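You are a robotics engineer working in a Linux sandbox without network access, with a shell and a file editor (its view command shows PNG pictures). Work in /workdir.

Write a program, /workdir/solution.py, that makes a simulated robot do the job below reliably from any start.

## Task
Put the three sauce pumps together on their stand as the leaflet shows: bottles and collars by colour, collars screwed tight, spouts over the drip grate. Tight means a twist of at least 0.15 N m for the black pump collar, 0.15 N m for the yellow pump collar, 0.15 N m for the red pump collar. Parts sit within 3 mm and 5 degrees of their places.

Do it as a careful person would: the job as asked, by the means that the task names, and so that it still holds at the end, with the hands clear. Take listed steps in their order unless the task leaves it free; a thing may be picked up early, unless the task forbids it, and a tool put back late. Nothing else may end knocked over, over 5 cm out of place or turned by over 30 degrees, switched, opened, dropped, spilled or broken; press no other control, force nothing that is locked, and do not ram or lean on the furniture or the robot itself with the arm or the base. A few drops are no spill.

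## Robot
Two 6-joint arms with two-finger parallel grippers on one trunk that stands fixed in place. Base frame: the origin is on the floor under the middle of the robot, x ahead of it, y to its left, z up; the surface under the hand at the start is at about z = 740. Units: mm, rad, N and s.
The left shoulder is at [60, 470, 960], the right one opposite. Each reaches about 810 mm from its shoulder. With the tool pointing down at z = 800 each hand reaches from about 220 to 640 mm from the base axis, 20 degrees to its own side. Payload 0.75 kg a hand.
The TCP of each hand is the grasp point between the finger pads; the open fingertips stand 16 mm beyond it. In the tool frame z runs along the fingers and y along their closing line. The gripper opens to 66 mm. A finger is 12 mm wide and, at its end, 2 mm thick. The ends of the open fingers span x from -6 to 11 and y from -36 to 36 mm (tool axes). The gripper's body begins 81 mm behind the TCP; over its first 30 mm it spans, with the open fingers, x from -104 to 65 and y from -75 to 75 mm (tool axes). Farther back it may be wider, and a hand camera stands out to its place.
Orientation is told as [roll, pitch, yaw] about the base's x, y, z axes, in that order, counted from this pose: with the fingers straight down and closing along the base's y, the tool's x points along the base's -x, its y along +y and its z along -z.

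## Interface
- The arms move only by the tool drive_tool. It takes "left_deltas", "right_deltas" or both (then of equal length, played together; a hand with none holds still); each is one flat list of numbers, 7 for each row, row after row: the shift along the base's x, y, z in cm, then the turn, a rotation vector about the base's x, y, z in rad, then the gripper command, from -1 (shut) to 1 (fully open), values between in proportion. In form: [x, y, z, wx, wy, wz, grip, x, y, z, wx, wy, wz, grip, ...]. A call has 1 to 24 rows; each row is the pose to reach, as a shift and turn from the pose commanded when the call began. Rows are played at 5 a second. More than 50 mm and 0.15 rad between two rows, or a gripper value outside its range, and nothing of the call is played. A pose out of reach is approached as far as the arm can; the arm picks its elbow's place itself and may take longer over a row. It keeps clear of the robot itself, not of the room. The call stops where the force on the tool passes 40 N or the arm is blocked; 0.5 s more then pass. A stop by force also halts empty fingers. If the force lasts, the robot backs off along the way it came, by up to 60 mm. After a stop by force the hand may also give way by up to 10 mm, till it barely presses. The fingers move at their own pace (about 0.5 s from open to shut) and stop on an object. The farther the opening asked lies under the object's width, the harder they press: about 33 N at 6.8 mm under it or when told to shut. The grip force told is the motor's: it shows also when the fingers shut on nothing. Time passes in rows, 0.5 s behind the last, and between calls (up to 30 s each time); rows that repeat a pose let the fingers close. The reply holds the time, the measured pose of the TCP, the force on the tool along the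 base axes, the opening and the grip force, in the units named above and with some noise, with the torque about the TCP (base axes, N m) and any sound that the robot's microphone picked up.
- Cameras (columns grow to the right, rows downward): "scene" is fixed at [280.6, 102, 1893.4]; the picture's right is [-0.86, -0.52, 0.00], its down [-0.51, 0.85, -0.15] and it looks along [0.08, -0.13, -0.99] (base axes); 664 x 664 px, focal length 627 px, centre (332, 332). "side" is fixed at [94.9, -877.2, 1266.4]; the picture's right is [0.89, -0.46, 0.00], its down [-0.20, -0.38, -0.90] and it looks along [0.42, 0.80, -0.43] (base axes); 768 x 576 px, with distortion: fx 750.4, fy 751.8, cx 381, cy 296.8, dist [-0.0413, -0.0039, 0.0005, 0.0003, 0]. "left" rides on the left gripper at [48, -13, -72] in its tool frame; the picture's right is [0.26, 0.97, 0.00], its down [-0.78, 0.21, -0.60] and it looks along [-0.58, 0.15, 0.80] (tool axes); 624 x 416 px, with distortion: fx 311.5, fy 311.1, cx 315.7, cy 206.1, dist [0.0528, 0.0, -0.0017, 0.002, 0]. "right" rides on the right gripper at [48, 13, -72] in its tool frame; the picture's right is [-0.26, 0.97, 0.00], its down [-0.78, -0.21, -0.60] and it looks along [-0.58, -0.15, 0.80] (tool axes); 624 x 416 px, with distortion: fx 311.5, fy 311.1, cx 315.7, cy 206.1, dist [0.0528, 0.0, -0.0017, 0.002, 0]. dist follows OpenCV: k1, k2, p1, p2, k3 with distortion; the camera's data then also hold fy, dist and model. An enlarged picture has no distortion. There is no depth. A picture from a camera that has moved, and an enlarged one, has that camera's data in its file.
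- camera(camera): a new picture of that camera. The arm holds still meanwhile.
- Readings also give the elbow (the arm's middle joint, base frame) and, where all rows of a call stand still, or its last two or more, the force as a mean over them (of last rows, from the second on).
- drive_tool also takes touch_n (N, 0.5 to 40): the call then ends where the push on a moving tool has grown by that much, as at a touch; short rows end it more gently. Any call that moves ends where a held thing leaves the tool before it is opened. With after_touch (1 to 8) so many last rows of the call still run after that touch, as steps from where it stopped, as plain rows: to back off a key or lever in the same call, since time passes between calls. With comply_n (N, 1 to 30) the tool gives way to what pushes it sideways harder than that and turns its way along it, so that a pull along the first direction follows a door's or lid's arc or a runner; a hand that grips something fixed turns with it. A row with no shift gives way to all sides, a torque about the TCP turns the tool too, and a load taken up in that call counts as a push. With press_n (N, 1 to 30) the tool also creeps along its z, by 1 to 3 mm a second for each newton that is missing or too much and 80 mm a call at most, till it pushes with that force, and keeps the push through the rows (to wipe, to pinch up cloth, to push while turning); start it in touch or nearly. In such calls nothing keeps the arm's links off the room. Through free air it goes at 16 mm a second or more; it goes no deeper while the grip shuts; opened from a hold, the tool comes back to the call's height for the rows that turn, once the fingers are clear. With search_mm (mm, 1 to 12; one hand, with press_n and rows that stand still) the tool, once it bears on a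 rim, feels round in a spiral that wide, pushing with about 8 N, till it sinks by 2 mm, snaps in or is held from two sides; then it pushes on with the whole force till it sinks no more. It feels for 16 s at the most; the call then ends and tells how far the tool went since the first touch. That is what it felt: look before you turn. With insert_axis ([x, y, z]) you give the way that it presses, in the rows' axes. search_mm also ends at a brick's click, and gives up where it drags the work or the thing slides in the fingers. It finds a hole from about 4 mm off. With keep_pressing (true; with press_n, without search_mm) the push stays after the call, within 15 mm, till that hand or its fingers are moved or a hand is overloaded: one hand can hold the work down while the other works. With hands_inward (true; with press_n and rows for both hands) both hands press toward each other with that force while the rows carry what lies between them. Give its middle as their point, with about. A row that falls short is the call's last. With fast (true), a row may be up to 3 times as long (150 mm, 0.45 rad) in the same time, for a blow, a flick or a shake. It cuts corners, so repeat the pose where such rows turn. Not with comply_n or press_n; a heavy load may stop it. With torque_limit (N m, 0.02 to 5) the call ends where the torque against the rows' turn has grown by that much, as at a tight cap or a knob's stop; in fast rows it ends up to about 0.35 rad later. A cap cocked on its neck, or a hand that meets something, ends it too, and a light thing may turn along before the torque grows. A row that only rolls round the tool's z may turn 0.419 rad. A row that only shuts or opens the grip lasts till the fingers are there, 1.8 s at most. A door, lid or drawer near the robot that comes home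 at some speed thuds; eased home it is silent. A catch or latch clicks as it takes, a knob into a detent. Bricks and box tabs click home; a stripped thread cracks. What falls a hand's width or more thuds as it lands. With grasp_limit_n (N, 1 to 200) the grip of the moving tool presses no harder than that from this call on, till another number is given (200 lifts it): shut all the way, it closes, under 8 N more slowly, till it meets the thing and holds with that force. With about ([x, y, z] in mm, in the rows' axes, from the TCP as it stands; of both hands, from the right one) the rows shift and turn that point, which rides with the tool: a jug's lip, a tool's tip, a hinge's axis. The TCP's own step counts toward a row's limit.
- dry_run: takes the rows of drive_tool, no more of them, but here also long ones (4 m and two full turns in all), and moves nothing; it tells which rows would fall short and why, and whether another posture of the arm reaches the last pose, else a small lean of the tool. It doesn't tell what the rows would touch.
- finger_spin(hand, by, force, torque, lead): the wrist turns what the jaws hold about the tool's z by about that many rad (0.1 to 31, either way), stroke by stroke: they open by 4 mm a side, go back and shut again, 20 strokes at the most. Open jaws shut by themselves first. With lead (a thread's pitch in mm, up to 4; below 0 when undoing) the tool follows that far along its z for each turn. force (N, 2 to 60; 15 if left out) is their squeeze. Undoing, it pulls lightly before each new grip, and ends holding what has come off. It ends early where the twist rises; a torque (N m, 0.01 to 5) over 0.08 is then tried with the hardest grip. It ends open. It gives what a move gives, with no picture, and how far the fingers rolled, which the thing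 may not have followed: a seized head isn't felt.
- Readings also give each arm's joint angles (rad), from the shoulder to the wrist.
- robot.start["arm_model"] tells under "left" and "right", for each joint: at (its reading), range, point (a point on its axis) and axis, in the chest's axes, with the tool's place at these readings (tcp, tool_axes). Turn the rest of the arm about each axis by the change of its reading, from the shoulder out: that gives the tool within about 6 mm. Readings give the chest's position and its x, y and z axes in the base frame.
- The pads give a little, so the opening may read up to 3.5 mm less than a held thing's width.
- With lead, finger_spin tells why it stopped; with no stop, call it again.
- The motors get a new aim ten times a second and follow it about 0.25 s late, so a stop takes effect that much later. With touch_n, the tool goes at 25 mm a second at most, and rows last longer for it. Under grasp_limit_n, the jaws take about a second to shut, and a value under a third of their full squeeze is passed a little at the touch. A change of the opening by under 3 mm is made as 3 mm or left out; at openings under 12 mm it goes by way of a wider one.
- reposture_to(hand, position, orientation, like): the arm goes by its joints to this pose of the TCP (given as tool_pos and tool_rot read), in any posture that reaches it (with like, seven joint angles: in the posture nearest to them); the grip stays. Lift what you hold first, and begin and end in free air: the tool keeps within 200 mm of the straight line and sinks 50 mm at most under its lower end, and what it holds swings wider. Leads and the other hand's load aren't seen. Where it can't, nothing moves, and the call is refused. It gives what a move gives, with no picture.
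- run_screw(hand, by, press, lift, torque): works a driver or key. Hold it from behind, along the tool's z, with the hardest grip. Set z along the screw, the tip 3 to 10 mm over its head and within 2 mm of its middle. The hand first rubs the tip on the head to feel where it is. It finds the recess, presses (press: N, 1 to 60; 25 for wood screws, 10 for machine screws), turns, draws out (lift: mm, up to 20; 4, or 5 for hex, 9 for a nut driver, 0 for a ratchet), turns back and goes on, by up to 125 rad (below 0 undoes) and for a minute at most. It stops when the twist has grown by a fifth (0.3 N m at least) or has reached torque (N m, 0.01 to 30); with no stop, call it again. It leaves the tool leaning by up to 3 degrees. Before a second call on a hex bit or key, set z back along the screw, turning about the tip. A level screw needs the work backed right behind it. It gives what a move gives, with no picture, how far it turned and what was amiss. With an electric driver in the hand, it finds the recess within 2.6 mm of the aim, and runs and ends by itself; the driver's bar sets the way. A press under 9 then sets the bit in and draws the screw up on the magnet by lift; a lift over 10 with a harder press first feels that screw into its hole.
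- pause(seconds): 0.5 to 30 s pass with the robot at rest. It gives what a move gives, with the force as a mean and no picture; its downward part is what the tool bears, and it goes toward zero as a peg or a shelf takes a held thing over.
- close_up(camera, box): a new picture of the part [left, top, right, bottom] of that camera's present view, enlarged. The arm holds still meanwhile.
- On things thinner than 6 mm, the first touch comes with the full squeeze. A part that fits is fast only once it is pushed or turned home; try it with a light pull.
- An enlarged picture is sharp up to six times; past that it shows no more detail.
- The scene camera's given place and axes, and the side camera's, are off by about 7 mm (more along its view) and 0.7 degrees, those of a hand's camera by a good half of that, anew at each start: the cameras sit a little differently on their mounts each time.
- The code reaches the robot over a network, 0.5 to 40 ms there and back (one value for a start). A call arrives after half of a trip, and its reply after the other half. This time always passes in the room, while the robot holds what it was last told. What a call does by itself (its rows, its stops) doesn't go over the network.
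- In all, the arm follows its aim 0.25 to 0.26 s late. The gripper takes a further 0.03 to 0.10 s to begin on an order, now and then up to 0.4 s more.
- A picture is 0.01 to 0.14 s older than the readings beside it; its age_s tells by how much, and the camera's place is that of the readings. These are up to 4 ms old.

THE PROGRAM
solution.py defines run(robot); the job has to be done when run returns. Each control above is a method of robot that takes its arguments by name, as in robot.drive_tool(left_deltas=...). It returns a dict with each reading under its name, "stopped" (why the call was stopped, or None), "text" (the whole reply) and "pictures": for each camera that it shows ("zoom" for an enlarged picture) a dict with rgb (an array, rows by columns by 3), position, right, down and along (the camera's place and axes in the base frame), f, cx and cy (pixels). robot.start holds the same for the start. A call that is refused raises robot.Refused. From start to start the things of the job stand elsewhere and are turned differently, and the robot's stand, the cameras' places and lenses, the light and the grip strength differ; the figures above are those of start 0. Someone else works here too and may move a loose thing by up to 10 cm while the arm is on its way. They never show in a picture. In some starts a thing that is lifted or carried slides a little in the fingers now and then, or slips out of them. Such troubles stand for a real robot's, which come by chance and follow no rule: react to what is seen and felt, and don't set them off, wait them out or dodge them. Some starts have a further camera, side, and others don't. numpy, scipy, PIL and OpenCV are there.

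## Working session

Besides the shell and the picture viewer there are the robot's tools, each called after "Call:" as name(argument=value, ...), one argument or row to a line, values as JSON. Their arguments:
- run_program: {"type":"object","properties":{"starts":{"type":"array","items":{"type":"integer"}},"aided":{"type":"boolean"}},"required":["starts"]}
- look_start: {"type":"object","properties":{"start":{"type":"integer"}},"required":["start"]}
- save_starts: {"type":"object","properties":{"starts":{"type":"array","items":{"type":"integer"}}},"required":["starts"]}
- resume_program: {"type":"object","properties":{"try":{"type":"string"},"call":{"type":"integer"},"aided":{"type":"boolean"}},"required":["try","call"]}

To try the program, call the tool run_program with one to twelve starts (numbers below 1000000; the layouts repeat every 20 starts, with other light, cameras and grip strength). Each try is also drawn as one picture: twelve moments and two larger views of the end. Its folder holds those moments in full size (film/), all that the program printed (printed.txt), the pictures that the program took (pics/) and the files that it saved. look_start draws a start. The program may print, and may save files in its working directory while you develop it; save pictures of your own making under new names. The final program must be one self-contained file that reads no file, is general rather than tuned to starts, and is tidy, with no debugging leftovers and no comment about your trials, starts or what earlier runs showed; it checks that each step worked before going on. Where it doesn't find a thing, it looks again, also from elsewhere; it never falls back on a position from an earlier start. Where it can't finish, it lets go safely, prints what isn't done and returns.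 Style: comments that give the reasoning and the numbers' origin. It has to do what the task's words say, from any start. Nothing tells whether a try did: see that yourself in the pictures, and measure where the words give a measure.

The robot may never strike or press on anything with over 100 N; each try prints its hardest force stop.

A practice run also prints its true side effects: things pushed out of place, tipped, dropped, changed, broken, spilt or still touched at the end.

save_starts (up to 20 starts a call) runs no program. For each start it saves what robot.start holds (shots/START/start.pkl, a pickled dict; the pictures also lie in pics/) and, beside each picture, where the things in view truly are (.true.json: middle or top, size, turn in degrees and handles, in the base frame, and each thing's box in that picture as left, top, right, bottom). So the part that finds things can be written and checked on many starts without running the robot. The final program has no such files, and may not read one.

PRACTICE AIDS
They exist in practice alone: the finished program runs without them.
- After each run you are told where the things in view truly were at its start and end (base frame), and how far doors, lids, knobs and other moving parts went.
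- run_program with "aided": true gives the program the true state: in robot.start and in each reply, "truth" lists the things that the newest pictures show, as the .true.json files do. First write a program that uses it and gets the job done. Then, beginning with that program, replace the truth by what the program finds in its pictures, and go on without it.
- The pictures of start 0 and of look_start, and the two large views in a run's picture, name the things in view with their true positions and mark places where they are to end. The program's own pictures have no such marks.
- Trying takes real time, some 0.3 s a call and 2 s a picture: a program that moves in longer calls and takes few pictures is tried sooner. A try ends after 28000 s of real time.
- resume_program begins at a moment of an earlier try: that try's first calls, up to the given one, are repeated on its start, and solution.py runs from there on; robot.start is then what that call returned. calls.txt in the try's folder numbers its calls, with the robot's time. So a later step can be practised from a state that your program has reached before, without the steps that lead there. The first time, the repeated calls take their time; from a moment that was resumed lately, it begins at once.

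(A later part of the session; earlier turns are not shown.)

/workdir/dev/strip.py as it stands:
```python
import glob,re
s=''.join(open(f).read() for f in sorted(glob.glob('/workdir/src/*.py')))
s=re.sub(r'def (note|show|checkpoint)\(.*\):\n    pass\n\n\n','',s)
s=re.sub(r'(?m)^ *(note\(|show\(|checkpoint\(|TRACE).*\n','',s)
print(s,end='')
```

View /workdir/pics/a.png

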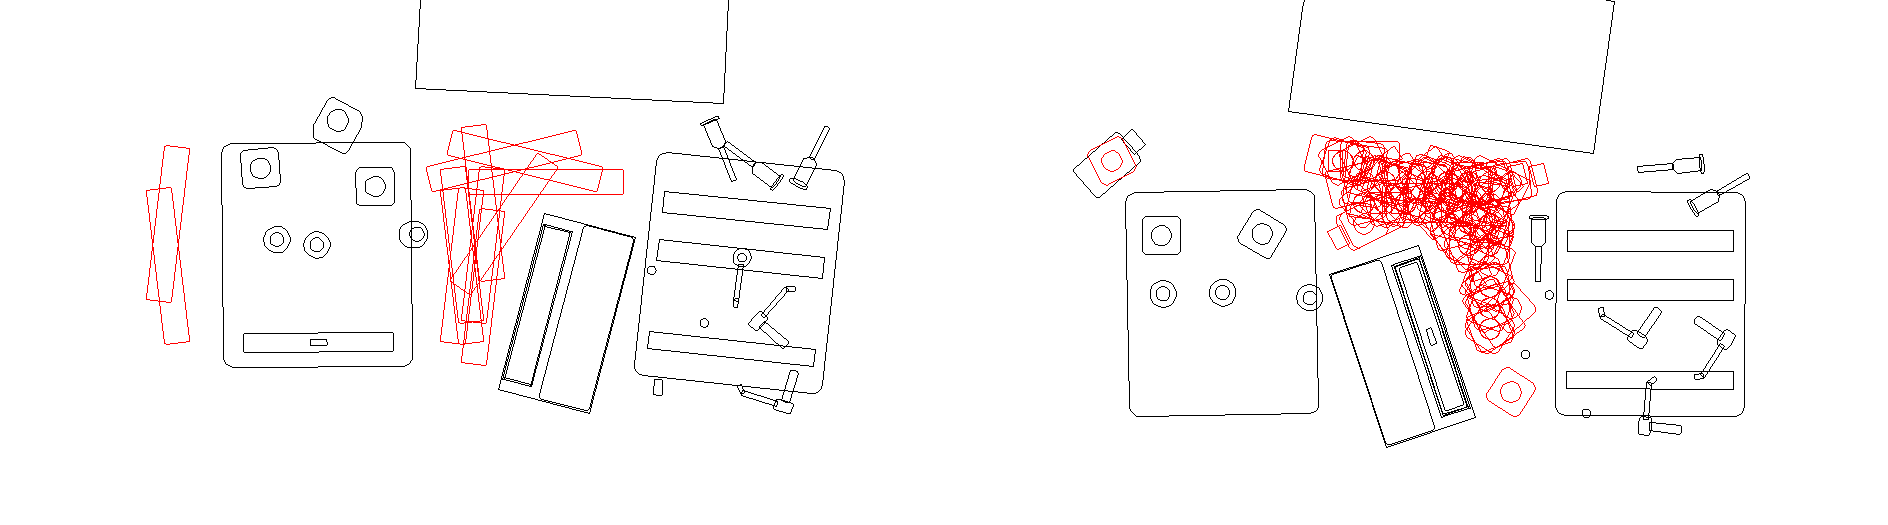

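```bash
cd /workdir; wc -l src/*.py; cat build.sh; ls dev
```

```text
   185 src/a_geometry.py
   164 src/b_shapes.py
   131 src/b_things.py
   403 src/c_vision.py
   271 src/d_arm.py
   175 src/e_calibration.py
   253 src/f_world.py
   249 src/g_planning.py
   282 src/h_handling.py
   271 src/i_fitting.py
   230 src/j_job.py
  2614 total
#!/bin/bash
# ./build.sh            -> final solution.py (dev lines stripped); ./build.sh exp.py -> dev solution with experiment
cd /workdir
cat src/*.py dev/devtools.py > dev/lib.py
if [ -z "$1" ]; then python3 dev/strip.py > solution.py; else cat dev/lib.py "$@" > solution.py; fi
python3 -m py_compile solution.py && rm -rf __pycache__
__pycache__
an1.py
an10.py
an11.py
an12.py
an13.py
an14.py
an15.py
an16.py
an17.py
an18.py
an19.py
an2.py
an20.py
an21.py
an22.py
an23.py
an24.py
an3.py
an30.py
an31.py
an32.py
an33.py
an4.py
an40.py
an5.py
an6.py
an7.py
an8.py
an9.py
case.py
devtools.py
dims.py
e1.py
e10.py
e11.py
e12.py
e13.py
e14.py
e15.py
e16.py
e17.py
e18.py
e19.py
e2.py
e20.py
e3.py
e4.py
e5.py
e6.py
e7.py
e8.py
e9.py
ed.py
j1.py
j2.py
kin.py
lg.sh
lib.py
lv.py
m1.py
m2.py
m3.py
m4.py
m5.py
m6.py
m7.py
m9.py
off.py
p1.py
p2.py
p3.py
p4.py
p5.py
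r1.py
r2.py
resume.txt
s1.py
s2.py
s3.py
s4.py
s5.py
sh.py
strip.py
surv
v1.py
x1.py
x2.py
x3.py
```

```bash
cd /workdir; cat src/g_planning.py
```

```text
# ---------------------------------------------------------------------------
# Choosing grasps, viewpoints and ways that keep clear of everything
# ---------------------------------------------------------------------------

APPROACH = 45.0  # the straight way in to a grasp and out of it

# Ways to look at a point: the distance as a multiple of the best one, the angle from the vertical, the
# bearing and the camera's roll. The point is put 0.3 rad above the picture's middle, clear of the fingers.
VIEWS = np.array([(far, lean, rz(bearing) @ ry(-lean) @ -Z, pose(R=rz(bearing) @ ry(-lean) @ frame(-Z, -Y) @ rz(roll) @ rx(-0.3)))
                  for far, lean, bearing, roll
                  in itertools.product((1, 1.25, 1.6, 2.1), np.arange(0.1, 1.4, 0.16), np.arange(0, 6.2, 0.26), (-0.7, 0, 0.7))],
                 [("far", float), ("lean", float), ("sight", float, 3), ("camera", float, (4, 4))])


@dataclasses.dataclass
class Plan:
    arm: Arm
    thing: Thing
    entry: np.ndarray   # the tool's pose in the thing's frame as the fingers go in,
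    grasp: np.ndarray   # and once they have closed
    width: float
    opening: float      # on the way in
    target: np.ndarray  # the thing's pose at the end
    cost: float


def sample(costs, count):
    """The indices of so many of the finite costs: most of the cheapest, and ever fewer of the dearer."""
    order = np.argsort(costs)[:np.isfinite(costs).sum()]
    return order if len(order) <= count else order[np.unique(np.int_(np.linspace(0, 1, count) ** 2 * (len(order) - 1)))]


class Planner:
    def __init__(self, world, arms):
        self.world, self.arms = world, arms
        self.mishaps = 0  # in the present step

    def whim(self, *features):
        """After mishaps, a smooth random cost over the options, so that the next try goes otherwise."""
        chance, features = np.random.default_rng(self.mishaps), np.concatenate(features, -1)
        return 0.2 * min(self.mishaps, 4) * (1 + np.sin(features @ chance.normal(0, 2, features.shape[-1]) + chance.uniform(0, 2 * np.pi)))

    def other(self, arm):
        return next(a for a in self.arms.values() if a is not arm)

    def obstacles(self, *but):
        return [*self.world.shapes(*but), (TRUNK, np.eye(4))]

    def hand_fits(self, arm, tool, opening, obstacles, care=1.0):
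        """With full care the fingers come no nearer than 1 mm, and the rest of the arm, which nothing
        watches, no nearer than 8 mm. With half of it the fingers may graze."""
        forearm, near = links(arm.base, posture(arm.base, tool))[0], 3 * care - 2
        return (clearance(fingers(tool, opening), obstacles, near) >= near
                and clearance([(PALM, tool), (ARM_TUBE, forearm)], obstacles, 8 * care) >= 8 * care)

    def effort(self, arm, tools, widths, obstacles, lift=APPROACH, care=1.0):
        """What it costs to have the hand about these widths at these poses: strain, tilt, and a closing
        line that is not level. It is infinite where the hand does not fit, or the arm could not draw back and lift."""
        q = posture(arm.base, tools)
        cost = (strain(q, 0.12 * care) + 0.5 * np.arccos(np.clip(-tools[..., 2, 2], -1, 1)) ** 2 + 3 * np.abs(tools[..., 2, 1])
                + self.whim(tools[..., :3, 2], tools[..., :3, 1] / 2))
        good = np.isfinite(cost)
        for others in backed(tools, APPROACH), shifted(tools, Z * lift):
            p = posture(arm.base, others[good])
            good[good] = workable(p, 0.16 * care - 0.08) & (np.abs(p - q[good]).max(-1) < 1.3 - 0.4 * care)
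        good[good] = may_fit(tools[good], np.broadcast_to(widths, good.shape)[good] + 3 + 5 * care, obstacles, 3 * care - 2)
        return np.where(good, cost, np.inf)

    def opening_for(self, arm, thing, T, tool, grasp, width, care):
        """The widest opening at which the hand gets in to a thing that lies at T; None if there is none,
        or if the closing fingers, or the thing as they turn it, would meet something else."""
        around, own = self.obstacles(thing), [(thing.kind.body, T)]
        lying = clearance([(thing.shape, T)], around, 0)
        if self.hand_fits(arm, tool, width, around, care) and clearance([(thing.shape, tool @ inverse(grasp))], around, 0) > lying - 2:
            for spare in 10, 7, 1.5 + 3 * care:
                opening = min(width + 2 * spare, OPEN)
                if all(self.hand_fits(arm, backed(tool, back), opening, around + own, care) for back in (0, 12, 28, APPROACH)):
                    return opening
        return None

    def room_at(self, arm, thing, target, grasp, width, care):
        """Whether the hand can set the thing down there, open and draw back."""
        around, tool = self.obstacles(thing), target @ grasp
        return all(self.hand_fits(arm, T, min(width + 8, OPEN), around, care)
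                   for T in (tool, backed(tool, 20), backed(tool, APPROACH), shifted(tool, Z * APPROACH)))

    def plan(self, thing, targets, lift=APPROACH, extra=0.0, start=None, daring=0):
        """The cheapest way to take a thing and bring it to one of these poses from lift above; extra
        is a cost for each of them. None if there is no way. Daring 1 adds the odd grips, and fingers
        that go in up to 30 degrees askew and turn the thing as they close; 2 also halves the margins."""
        start, around, care = thing.T if start is None else start, self.obstacles(thing), 0.5 if daring > 1 else 1.0
        twists = rad([0, -15, 15, -30, 30] if daring else [0])
        grasps, widths, own = (np.concatenate([each] * len(twists)) for each in thing.kind.grasps(daring > 0))
        twists, tools = np.repeat(twists, len(grasps) // len(twists)), start @ grasps
        tools = backed(tools, -12)
        tools[:, :3, :3] = Rotation.from_rotvec(np.outer(twists, Z)).as_matrix() @ tools[:, :3, :3]
        tools, options, extra = backed(tools, 12), [], np.broadcast_to(extra, len(targets))
        targets, extra = targets[np.isfinite(extra)], extra[np.isfinite(extra)]
        for arm in self.arms.values():
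            picks = self.effort(arm, tools, widths, around, care=care) + own + 2 * np.abs(twists) + self.whim(grasps[:, :3, 3] / 30)
            chosen = sample(picks, 150000 // (len(targets) + 1))
            costs = picks[chosen, None] + self.effort(arm, targets @ grasps[chosen, None], widths[chosen, None], around, lift) + extra
            options += [(row[k], arm, g, k) for g, row in zip(chosen, costs) for k in np.argsort(row)[:6] if row[k] < np.inf]
        openings, best, checks = {}, None, 0
        for cost, arm, g, k in sorted(options, key=lambda option: option[0]):
            if (best and cost > best.cost) or checks > (150 if best else 600):
                break
            if (arm, g) not in openings:
                openings[arm, g] = self.opening_for(arm, thing, start, tools[g], grasps[g], widths[g], care)
                checks += 1
            if (opening := openings[arm, g]) is None:
                continue
            cost += 0.12 * (min(widths[g] + 20, OPEN) - opening)
            if not best or cost < best.cost:
                checks += 1
                if self.room_at(arm, thing, targets[k], grasps[g], widths[g], 1.0):
                    best = Plan(arm, thing, inverse(start) @ tools[g], grasps[g], widths[g], opening, targets[k], cost)
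        return best

    def best_target(self, arm, targets, lift, extra=0.0):
        """Which of these poses the hand best brings its load to as it is held; None if it can to none."""
        for care in 1.0, 0.5:
            costs = self.effort(arm, targets @ arm.grasp, arm.width, self.obstacles(arm.load), lift, care) + extra
            for k in sample(costs, 200):
                if self.room_at(arm, arm.load, targets[k], arm.grasp, arm.width, care):
                    return targets[k]
        return None

    def stops(self, thing, rests, keep_out=()):
        """Poses in which a thing can be left on the bare table, and their costs: it needs 20 mm of room
        all round and is best off with 45, and near is better than far. Room is read off a map with cells of 5 mm."""
        free = np.pad(np.ones(np.int_(np.ptp(BARE, axis=0) / 5) - 2, np.uint8), 1)
        for shape, T in [*self.world.shapes(thing), *keep_out, (FLOOR, self.world.front @ pose(X * 15))]:
            for hull in shape.hulls:
                cv2.fillConvexPoly(free, cv2.convexHull(np.int32((apply(T, hull.points)[:, :2] - BARE[0]) @ [[0, 0.2], [0.2, 0]])), 0)
        places = block(*[np.arange(low, high, 30) for low, high in BARE.T], [2])
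        places = places[self.world.in_sight(places + Z * TABLE)]
        lies = [levelled(thing.kind, T) for up in rests for T in resting(thing.kind, up, (0, 0), rad(30), True)]
        poses = np.array([shifted(T, place) for place in places for T in lies])
        points = thing.shape.skin[::len(thing.shape.skin) // 60] @ poses[:, :2, :3].transpose(0, 2, 1) + poses[:, None, :2, 3]
        i, j = np.clip(np.int_((points - BARE[0]) / 5), 0, np.subtract(free.shape, 1)).T
        room = 5 * cv2.distanceTransform(free, cv2.DIST_L2, 3)[i, j].min(0)
        costs = np.where(room < 20, np.inf, np.maximum(45 - room, 0) / 25 + norm(poses[:, :3, 3] - thing.middle, axis=1) / 1000)
        chosen = sample(costs + self.whim(poses[:, :2, 3] / 100), 1500)
        if not len(chosen):
            raise Trouble(f"there is no room to set the {thing.name} down")
        return poses[chosen], costs[chosen]

    def plan_by_table(self, thing, targets, lift, keep_out=()):
        """A way to set a thing down on the table so that it can then be brought to one of the targets,
        with as little daring as it takes. Failing that, or with no targets, so that it is easy to take."""
        kind, around = thing.kind, self.obstacles(thing)
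        stops, costs = self.stops(thing, kind.rests[:kind.flat], keep_out)
        grasps, widths, own = kind.grasps()
        easy, onward = np.full((2, len(stops)), np.inf)
        for arm in self.arms.values():
            ends = own if targets is None else own + self.effort(arm, targets @ grasps[:, None], widths[:, None], around, lift).min(1)
            for least, bases in (easy, own), (onward, ends):
                some = sample(bases, 200)
                picks = self.effort(arm, shifted(stops, Z * -2)[:, None] @ grasps[some], widths[some], []) + bases[some]
                np.minimum(least, picks.min(1, initial=np.inf), out=least)
        for daring in range(3):
            for _ in range(5):
                plan = self.plan(thing, stops, extra=costs + onward, daring=daring)
                if plan is None:
                    break
                if targets is None or self.plan(thing, targets, lift, start=shifted(plan.target, Z * -2)):
                    return plan
                onward[np.abs((stops - plan.target) * [50, 50, 50, 1]).max((1, 2)) < 40] = np.inf
        # A thing that is upside down is best laid on its side, from where it can be stood up.
        plans = (self.plan(thing, stops, extra=costs + easy - stops[:, 2, 2], daring=daring) for daring in range(3))
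        return next(filter(None, plans), None)

    def viewpoint(self, arm, marks, distance, slant, across=None, unlike=(), but=None):
        """A posture from which the hand's camera sees most of these points, and its cost: from about
        this distance and angle from the vertical, and 45 degrees or more from the directions unlike.
        With across it is at right angles to that direction if it can be, and beside the other arm."""
        point, other = marks.mean(0), self.other(arm).body()
        loads, beside = [a.load for a in self.arms.values()], other * (across is not None)
        obstacles, screens = self.obstacles(*loads), self.world.shapes(*loads, but) + other[:4]
        far, lean, sights = VIEWS["far"], VIEWS["lean"], VIEWS["sight"]
        tools = shifted(VIEWS["camera"], point - sights * distance * far[:, None]) @ inverse(arm.mount)
        q = posture(arm.base, tools)
        costs = strain(q) + 1.5 * far + 1.5 * np.abs(lean - slant) + 0.25 * np.abs(q - arm.q).max(1) + self.whim(sights)
        costs += sum(17 * np.maximum(sights @ direction - 0.7, 0) for direction in unlike)
        if across is not None:
            costs += 2.5 * (sights @ across) ** 2
        best = None, np.inf
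        for k in np.argsort(np.nan_to_num(costs, nan=np.inf))[:700]:
            if not costs[k] < best[1]:
                break
            cost = costs[k] + 5 * hidden(marks, (tools[k] @ arm.mount)[:3, 3], screens).mean()
            if cost < best[1] and clearance(arm.body(q[k]), obstacles, 25) >= 25 and clearance(arm.body(q[k]), beside, 60) >= 60:
                best = q[k], cost
        return best

    def route(self, arm, q, obstacles):
        """Corners of a clear way to a posture: straight if it can be, else lifted by the shoulder,
        else folded in between. It keeps 20 mm from everything, or failing that, as much as it can."""
        ends, tight = [arm.q, q], []
        margins = [clearance(arm.body(end), obstacles, 20) for end in ends]
        for rank, (level, fold) in enumerate([*itertools.product((0, 800, 860, 920, 980), [0]), *itertools.product((0, 860, 980), (0.5, 1))]):
            lows = [min(lowest(shape, T) for shape, T in arm.body(end)[1:]) for end in ends]
            first, last = (end - np.eye(6)[1] * min(max(level - low, 0) / norm(forward(0, end)[:2, 3]), 0.8) for end, low in zip(ends, lows))
            corners = [first, *[end + fold * (parked(arm.hand) - end) * [0, 1, 1, 0, 0, 0] for end in (first, last) if fold], last, q]
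            path = along([arm.q, *corners])
            way = np.cumsum(norm(np.diff([forward(0, p)[:3, 3] for p in path], axis=0, prepend=[forward(0, arm.q)[:3, 3]]), axis=1))
            # Near its ends the way cannot be wider than they are.
            needed = np.minimum(20, np.minimum(margins[0] + 0.2 * way, margins[1] + 0.2 * (way[-1] - way)) - 2)
            gaps = np.array([clearance(arm.body(p), obstacles, least) for p, least in zip(path, needed)])
            if np.all(gaps >= needed):
                return corners
            if gaps.min() > min(*margins, 8) - 4:
                tight.append(((needed - gaps).sum() + rank, corners))
        return min(tight, key=lambda option: option[0])[1] if tight else None

    def travel(self, arm, q):
        """Go to a posture, after parking the other arm if it is in the way."""
        other = self.other(arm)
        corners = self.route(arm, q, self.obstacles(arm.load))
        if corners is None:
            raise NoWay(f"no clear way for the {arm.hand} arm")
        if any(clearance(arm.body(p), other.body(), 35, 0) < 35 for p in along([arm.q, *corners])):
            if other.load:
                corners = self.route(arm, q, self.obstacles(arm.load, other.load) + other.body())
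            else:
                self.park(other)
        if corners is None:
            raise NoWay(f"no way for the {arm.hand} arm past the other")
        arm.make_sure()
        arm.follow(corners)

    def park(self, *arms):
        """Where no way is clear by the model, the arm is lifted first."""
        moves = {}
        for arm in arms:
            if np.abs(arm.q - parked(arm.hand)).max() > 0.1:
                corners = self.route(arm, parked(arm.hand), self.obstacles(arm.load) + self.other(arm).body())
                moves[arm] = corners or [arm.q - np.eye(6)[1] * 0.4, parked(arm.hand)]
        if moves:
            follow_together(moves)


def along(corners):
    """Joint vectors between these corners, so close that no part of the hand moves more than 25 mm."""
    reach = np.array([650, 650, 500, 220, 220, 120])
    return [q for a, b in zip(corners, corners[1:]) for q in np.linspace(a, b, 2 + int(norm((b - a) * reach) / 25))[1:]]
```

```bash
cd /workdir; cat src/a_geometry.py src/b_shapes.py
```

```text
import contextlib
import dataclasses
import functools
import itertools

import cv2
import numpy as np
from scipy.optimize import least_squares
from scipy.spatial import ConvexHull
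from scipy.spatial.transform import Rotation

cv2.setNumThreads(1)

# ---------------------------------------------------------------------------
# Poses are 4 x 4 matrices in the base frame; lengths in mm, angles in rad.
# ---------------------------------------------------------------------------

X, Y, Z = np.eye(3)
DOWN = np.diag([-1.0, 1.0, -1.0])  # the tool's axes at orientation [0, 0, 0]
TABLE = 740.0                      # height of the table top, from the robot's description
rad = np.radians
norm = np.linalg.norm


class Trouble(Exception):
    """A step did not work; the message says what was seen or felt."""


class NoWay(Trouble):
    """An arm has not been moved, because no way was clear."""


def unit(v):
    v = np.asarray(v, float)
    return v / np.maximum(norm(v, axis=-1, keepdims=True), 1e-12)


def rotation(vector):
    return cv2.Rodrigues(np.asarray(vector, float))[0]


def rotvec(R):
    return Rotation.from_matrix(R).as_rotvec()


def rx(a):
    c, s = np.cos(a), np.sin(a)
    return np.array([[1, 0, 0], [0, c, -s], [0, s, c]])


def ry(a):
    c, s = np.cos(a), np.sin(a)
    return np.array([[c, 0, s], [0, 1, 0], [-s, 0, c]])


def rz(a):
    c, s = np.cos(a), np.sin(a)
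    return np.array([[c, -s, 0], [s, c, 0], [0, 0, 1]])


def pose(p=(0, 0, 0), R=np.eye(3)):
    T = np.eye(4)
    T[:3, :3], T[:3, 3] = R, p
    return T


def inverse(T):
    return pose(-T[:3, :3].T @ T[:3, 3], T[:3, :3].T)


def apply(T, points):
    return np.asarray(points) @ T[:3, :3].T + T[:3, 3]


def shifted(T, by):
    T = T.copy()
    T[..., :3, 3] += by
    return T


def backed(T, distance):
    """A tool pose drawn back along the fingers."""
    return shifted(T, -distance * T[..., :3, 2])


def nudged(T, step):
    """T shifted by step[:3] and turned about its own origin by step[3:] (base axes)."""
    return pose(T[:3, 3] + step[:3], rotation(step[3:]) @ T[:3, :3])


def turn_about(point, R):
    return pose(point - R @ point, R)


def gap(A, B):
    """The step that takes pose A to pose B."""
    return np.r_[B[:3, 3] - A[:3, 3], rotvec(B[:3, :3] @ A[:3, :3].T)]


def frame(z, x):
    """Axes with this z, and with x as near to the given one as can be."""
    z = unit(z)
    y = unit(np.cross(z, x))
    return np.stack([np.cross(y, z), y, z], -1)


def angle(a, b):
    return np.arccos(np.clip(unit(a) @ unit(b), -1, 1))


def heading(v):
    return np.arctan2(v[1], v[0])


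def wrap(a, period=2 * np.pi):
    return (a + period / 2) % period - period / 2


# ---------------------------------------------------------------------------
# Kinematics. The lengths and ranges are those of robot.start["arm_model"].
# Joint vectors leave out the fixed third reading, and the left arm's mirrored
# joints are negated, so that one set of formulas serves both arms.
# ---------------------------------------------------------------------------

SIDE = {"left": 1, "right": -1}
MIRROR = {"left": np.array([-1, 1, 1, -1, 1, -1]), "right": np.ones(6)}
SHOULDER = {hand: np.array([60.0, 470.0 * s, 960.0]) for hand, s in SIDE.items()}
UPPER_ARM = np.array([59.55, 0.0, 300.0])
FOREARM, HAND = 300.0, 199.8
# The waist could turn farther, but past 1.95 rad the arm would meet the mast behind it.
LOWEST = np.array([-1.85, -1.815, 0.035, -3.054, -1.833, -3.054])
HIGHEST = np.array([1.85, 1.222, 3.107, 3.054, 2.199, 3.054])
WRIST_TO_TOOL = ry(np.pi / 2)


def links(base, q):
    """The poses of the forearm (at the elbow, x along it) and of the tool, for a shoulder at base."""
    R = rz(q[0]) @ ry(q[1])
    forearm = pose(base + R @ UPPER_ARM, R @ ry(q[2] - np.pi / 2))
    R = forearm[:3, :3] @ rx(q[3]) @ ry(q[4]) @ rx(q[5])
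    return forearm, pose(apply(forearm, X * FOREARM) + R[:, 0] * HAND, R @ WRIST_TO_TOOL)


def forward(base, q):
    return links(base, q)[1]


def posture(base, T):
    """The joint vectors, elbow up and wrist bent down, for tool poses; NaN out of reach."""
    wrist = T[..., :3, 3] - T[..., :3, 2] * HAND - base
    out, span, upper = norm(wrist[..., :2], axis=-1), norm(wrist, axis=-1), norm(UPPER_ARM)
    span = np.where((span > 60) & (span < upper + FOREARM - 1), span, np.nan)
    rise = np.arctan2(wrist[..., 2], out) + np.arccos((upper**2 + span**2 - FOREARM**2) / (2 * upper * span))
    pitch = np.arctan2(upper * np.sin(rise) - wrist[..., 2], out - upper * np.cos(rise))
    waist, shoulder = np.arctan2(wrist[..., 1], wrist[..., 0]), np.arctan2(UPPER_ARM[2], UPPER_ARM[0]) - rise
    along = np.stack([np.cos(waist) * np.cos(pitch), np.sin(waist) * np.cos(pitch), -np.sin(pitch)], -1)
    across = np.stack([-np.sin(waist), np.cos(waist), 0 * waist], -1)
    M = np.stack([along, across, np.cross(along, across)], -2) @ T[..., :3, :3] @ WRIST_TO_TOOL.T
    return np.stack([waist, shoulder, pitch - shoulder + np.pi / 2, np.arctan2(M[..., 1, 0], -M[..., 2, 0]),
                     np.arccos(np.clip(M[..., 0, 0], -1, 1)), np.arctan2(M[..., 0, 1], M[..., 0, 2])], -1)


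def posture_near(base, T, like):
    return like + wrap(posture(base, T) - like)


def jacobian(q, point=(0, 0, 0)):
    """How a point of the tool shifts, and how the tool turns, with each joint."""
    T = forward(0, q) @ pose(point)
    return np.column_stack([gap(T, forward(0, q + 1e-5 * d) @ pose(point)) / 1e-5 for d in np.eye(6)])


def workable(q, spare=0.08):
    """Inside the ranges, and clear of the stretched elbow and of the straight wrist,
    where small moves of the tool need large ones of the joints."""
    return (np.all((q > LOWEST + spare) & (q < HIGHEST - spare), -1)
            & (q[..., 2] > 0.36 + spare) & (q[..., 4] > 0.17 + spare))


def strain(q, spare=0.12):
    """A cost that grows toward those bounds, and with a twisted wrist."""
    twists = np.abs(q[..., [3, 5]])
    cost = (3 * np.maximum(0.85 - q[..., 2], 0) + 3 * np.maximum(0.6 - q[..., 4], 0)
            + 2 * np.maximum(twists - 2.5, 0).sum(-1) + twists @ [0.1, 0.03])
    return np.where(workable(q, spare), cost, np.inf)


# ---------------------------------------------------------------------------
# Shapes: unions of convex solids, with the rims of holes drawn on as marks.
# One description serves for fitting to pictures and for keeping clear.
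# ---------------------------------------------------------------------------

def ring(z, radius, half=(0, 0), at=(0, 0)):
    """A circle at the height z; with half sizes, a rectangle with corners of that radius."""
    turn = np.linspace(0, np.pi / 2, 5 if any(half) else 9)
    quarter = np.column_stack([np.cos(turn), np.sin(turn)]) * radius + np.maximum(np.subtract(half, radius), 0)
    flat = np.vstack([quarter, quarter[::-1] * [-1, 1], -quarter, quarter[::-1] * [1, -1]]) + at
    return np.column_stack([flat, np.full(len(flat), float(z))])


def lathe(*profile):
    """The points of a round solid, from pairs of height and radius."""
    return np.vstack([ring(z, radius) for z, radius in profile])


def slab(low, high, half, corner, at=(0, 0)):
    return np.vstack([ring(z, corner, half, at) for z in (low, high)])


def block(xs, ys, zs):
    return np.array(list(itertools.product(xs, ys, zs)), float)


def rod(a, b, radius):
    along = np.subtract(b, a)
    return apply(pose(a, frame(along, X)), lathe((0, radius), (norm(along), radius)))


class Shape:
    def __init__(self, solids, marks=(), blur=0.15, ribbed=False):
        """blur is how far (mm) highlights and rounded edges move the outline in a picture.
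        A ribbed shape stands for a coil, which has no clean outline and is known by its stripes."""
        self.blur, self.ribbed = blur, ribbed
        self.hulls = [ConvexHull(points) for points in solids]
        self.corners = np.vstack([hull.points[hull.vertices] for hull in self.hulls])
        self.middle, self.half = (self.corners.min(0) + self.corners.max(0)) / 2, np.ptp(self.corners, axis=0) / 2
        self.radius = norm(self.corners - self.middle, axis=1).max()
        self.levers = np.array([norm(np.cross(self.corners - self.middle, axis), axis=1).max() for axis in np.eye(3)])
        planes = [np.unique(np.round(hull.equations, 5), axis=0) for hull in self.hulls]
        self.planes, self.firsts = np.vstack(planes), np.cumsum([0] + [len(p) for p in planes[:-1]])
        # An edge is its two ends and the normals of its two faces. Marks get opposite normals,
        # which makes them count from every side.
        edges = [[a, b, Z, -Z] for loop in marks for a, b in zip(loop, np.roll(loop, -1, 0))]
        for hull in self.hulls:
            normals = hull.equations[:, :3]
            for (i, k), j in np.ndenumerate(hull.neighbors):
                if i < j and normals[i] @ normals[j] < 0.9999:
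                    edges.append([*hull.points[np.delete(hull.simplices[i], k)], normals[i], normals[j]])
        self.edges = np.array(edges)
        self.sharp = (self.edges[:, 2] * self.edges[:, 3]).sum(1) < np.cos(rad(50))

    def skin(self):
        """Points on the surface, 2.5 mm apart (farther on large things)."""
        step = max(2.5, self.radius / 28)
        triangles = np.vstack([hull.points[hull.simplices] for hull in self.hulls])
        area = norm(np.cross(triangles[:, 1] - triangles[:, 0], triangles[:, 2] - triangles[:, 0]), axis=1) / 2
        chance = np.random.default_rng(0)
        count = int(6 * area.sum() / step**2)
        points = np.einsum("nk,nkd->nd", chance.dirichlet([1, 1, 1], count),
                           triangles[chance.choice(len(area), count, p=area / area.sum())])
        rims = self.edges[self.sharp]
        points = np.vstack([self.corners, *np.linspace(rims[:, 0], rims[:, 1], 60), points])
        return points[np.unique(np.floor(points / step), axis=0, return_index=True)[1]]

    def core(self):
        """A few points well inside."""
        chance = np.random.default_rng(0)
        points = self.middle + self.half * chance.uniform(-1, 1, (4000, 3))
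        depth = self.distance(points)
        return points[depth < 0.3 * depth.min()][:24]

    def distance(self, points):
        """How far these points lie outside (negative: inside); too small off the corners."""
        heights = points @ self.planes[:, :3].T + self.planes[:, 3]
        return np.maximum.reduceat(heights, self.firsts, axis=-1).min(-1)

    def hides(self, eye, points, grown=-0.3):
        """Whether the solids, grown by so much, stand between the eye and each point."""
        rate = (points - eye) @ self.planes[:, :3].T
        at = (grown - self.planes[:, :3] @ eye - self.planes[:, 3]) / np.where(rate == 0, 1e-9, rate)
        enter = np.maximum.reduceat(np.where(rate < 0, at, 0), self.firsts, axis=1)
        leave = np.minimum.reduceat(np.where(rate < 0, 1, at), self.firsts, axis=1)
        return (enter < np.minimum(leave, 1)).any(1)

    def showing(self, eye):
        """The running length, as seen from there, of the edges that face the eye or bound the shape."""
        a, b, first, second = self.edges.transpose(1, 0, 2)
        sight = unit(eye - a)
        facing = (first * sight).sum(1) > 0, (second * sight).sum(1) > 0
        return np.cumsum(norm(np.cross(b - a, sight), axis=1) * ((facing[0] != facing[1]) | (self.sharp & facing[0])))

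    def outline(self, eye, count):
        """Points and directions of the edges that show from there, evenly spread as seen."""
        a, b, ends = self.edges[:, 0], self.edges[:, 1], self.showing(eye)
        at = (np.arange(count) + 0.5) * ends[-1] / count
        which = np.searchsorted(ends, at)
        starts = np.r_[0, ends][which]
        along = (b - a)[which]
        points = a[which] + along * ((at - starts) / (ends[which] - starts))[:, None]
        seen = ~self.hides(eye, points)
        return points[seen], unit(along[seen])


def lowest(shape, T):
    return (T[..., 2, None, :3] * shape.corners).sum(-1).min(-1) + T[..., 2, 3]


def clearance(moving, obstacles, enough=10.0, floor=TABLE):
    """The least gap between two lists of shapes with poses, or to the table; at most enough."""
    least, radii = enough, np.array([other.radius for other, _ in obstacles])
    middles = np.reshape([place[:3, :3] @ other.middle + place[:3, 3] for other, place in obstacles], (-1, 3))
    for shape, T in moving:
        least = min(least, (shape.corners @ T[2, :3]).min() + T[2, 3] - floor)
        back = inverse(T)
        beyond = norm(np.maximum(np.abs(apply(back, middles) - shape.middle) - shape.half, 0), axis=1) - radii
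        for other, place in itertools.compress(obstacles, beyond < max(least, 0)):
            into = back @ place
            pairs = (shape, other, into), (other, shape, inverse(into))
            if all(np.all(np.abs(apply(M, b.middle) - a.middle) < a.half + np.abs(M[:3, :3]) @ b.half + least) for a, b, M in pairs):
                for a, b, M in pairs:
                    points = apply(M, b.skin)
                    points = points[np.all(np.abs(points - a.middle) < a.half + max(least, 0), axis=1)]
                    least = min(least, a.distance(points).min(initial=least))
    return least


# The hand in its tool frame, as measured in pictures of it: a finger, which tapers to its tip,
# and the slide's housing with the camera, the block opposite that, and the wrist.
TIP = np.array([2.0, 0.0, 16.0])
_tip, _root = block((-5, 9), (0, 2.5), [16]), block((-24, 31), (7, 31), [-62])
_edges = [np.vstack([_tip + (_root - _tip) * share for share in (0, 0.12, 0.3, 0.55, 1)]) * [1, s, 1] for s in (1, -1)]
FINGERS = [Shape([points]) for points in _edges]
PALM = Shape([block((-35, 37), (-76, 76), (-112, -62)), block((36, 68), (-28, 28), (-110, -74)),
              block((-112, -35), (-33, 33), (-140, -82)), block((-45, 45), (-40, 40), (-235, -112))])
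ARM_TUBE = Shape([block((-30, FOREARM + 30), (-38, 38), (-35, 35))])
TRUNK = Shape([block((-300, 180), (-610, 610), (780, 845))])  # the platform that carries the arms, with 12 mm to spare


def fingers(T, opening):
    return [(finger, shifted(T, T[:3, 1] * s * opening / 2)) for finger, s in zip(FINGERS, (1, -1))]


def gripper(T, opening):
    return [*fingers(T, opening), (PALM, T)]


def may_fit(tools, openings, obstacles, least):
    """A quick sieve for many tool poses: whether points on the hand's edges keep that gap."""
    sides = np.repeat([Y / 2, -Y / 2, 0 * Y], [*map(len, _edges), len(PALM.corners)], 0)
    points = (np.vstack([*_edges, PALM.corners]) + openings[:, None, None] * sides) @ tools[:, :3, :3].transpose(0, 2, 1) + tools[:, None, :3, 3]
    good = points[..., 2].min(1) >= TABLE + least
    for shape, T in obstacles:
        near = np.flatnonzero(good & (norm(tools[:, :3, 3] - apply(T, shape.middle), axis=1) < shape.radius + 190))
        local = apply(inverse(T), points[near])
        rows, columns = np.nonzero(np.all(np.abs(local - shape.middle) < shape.half + least, -1))
        good[near[rows[shape.distance(local[rows, columns]) < least]]] = False
    return good
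```

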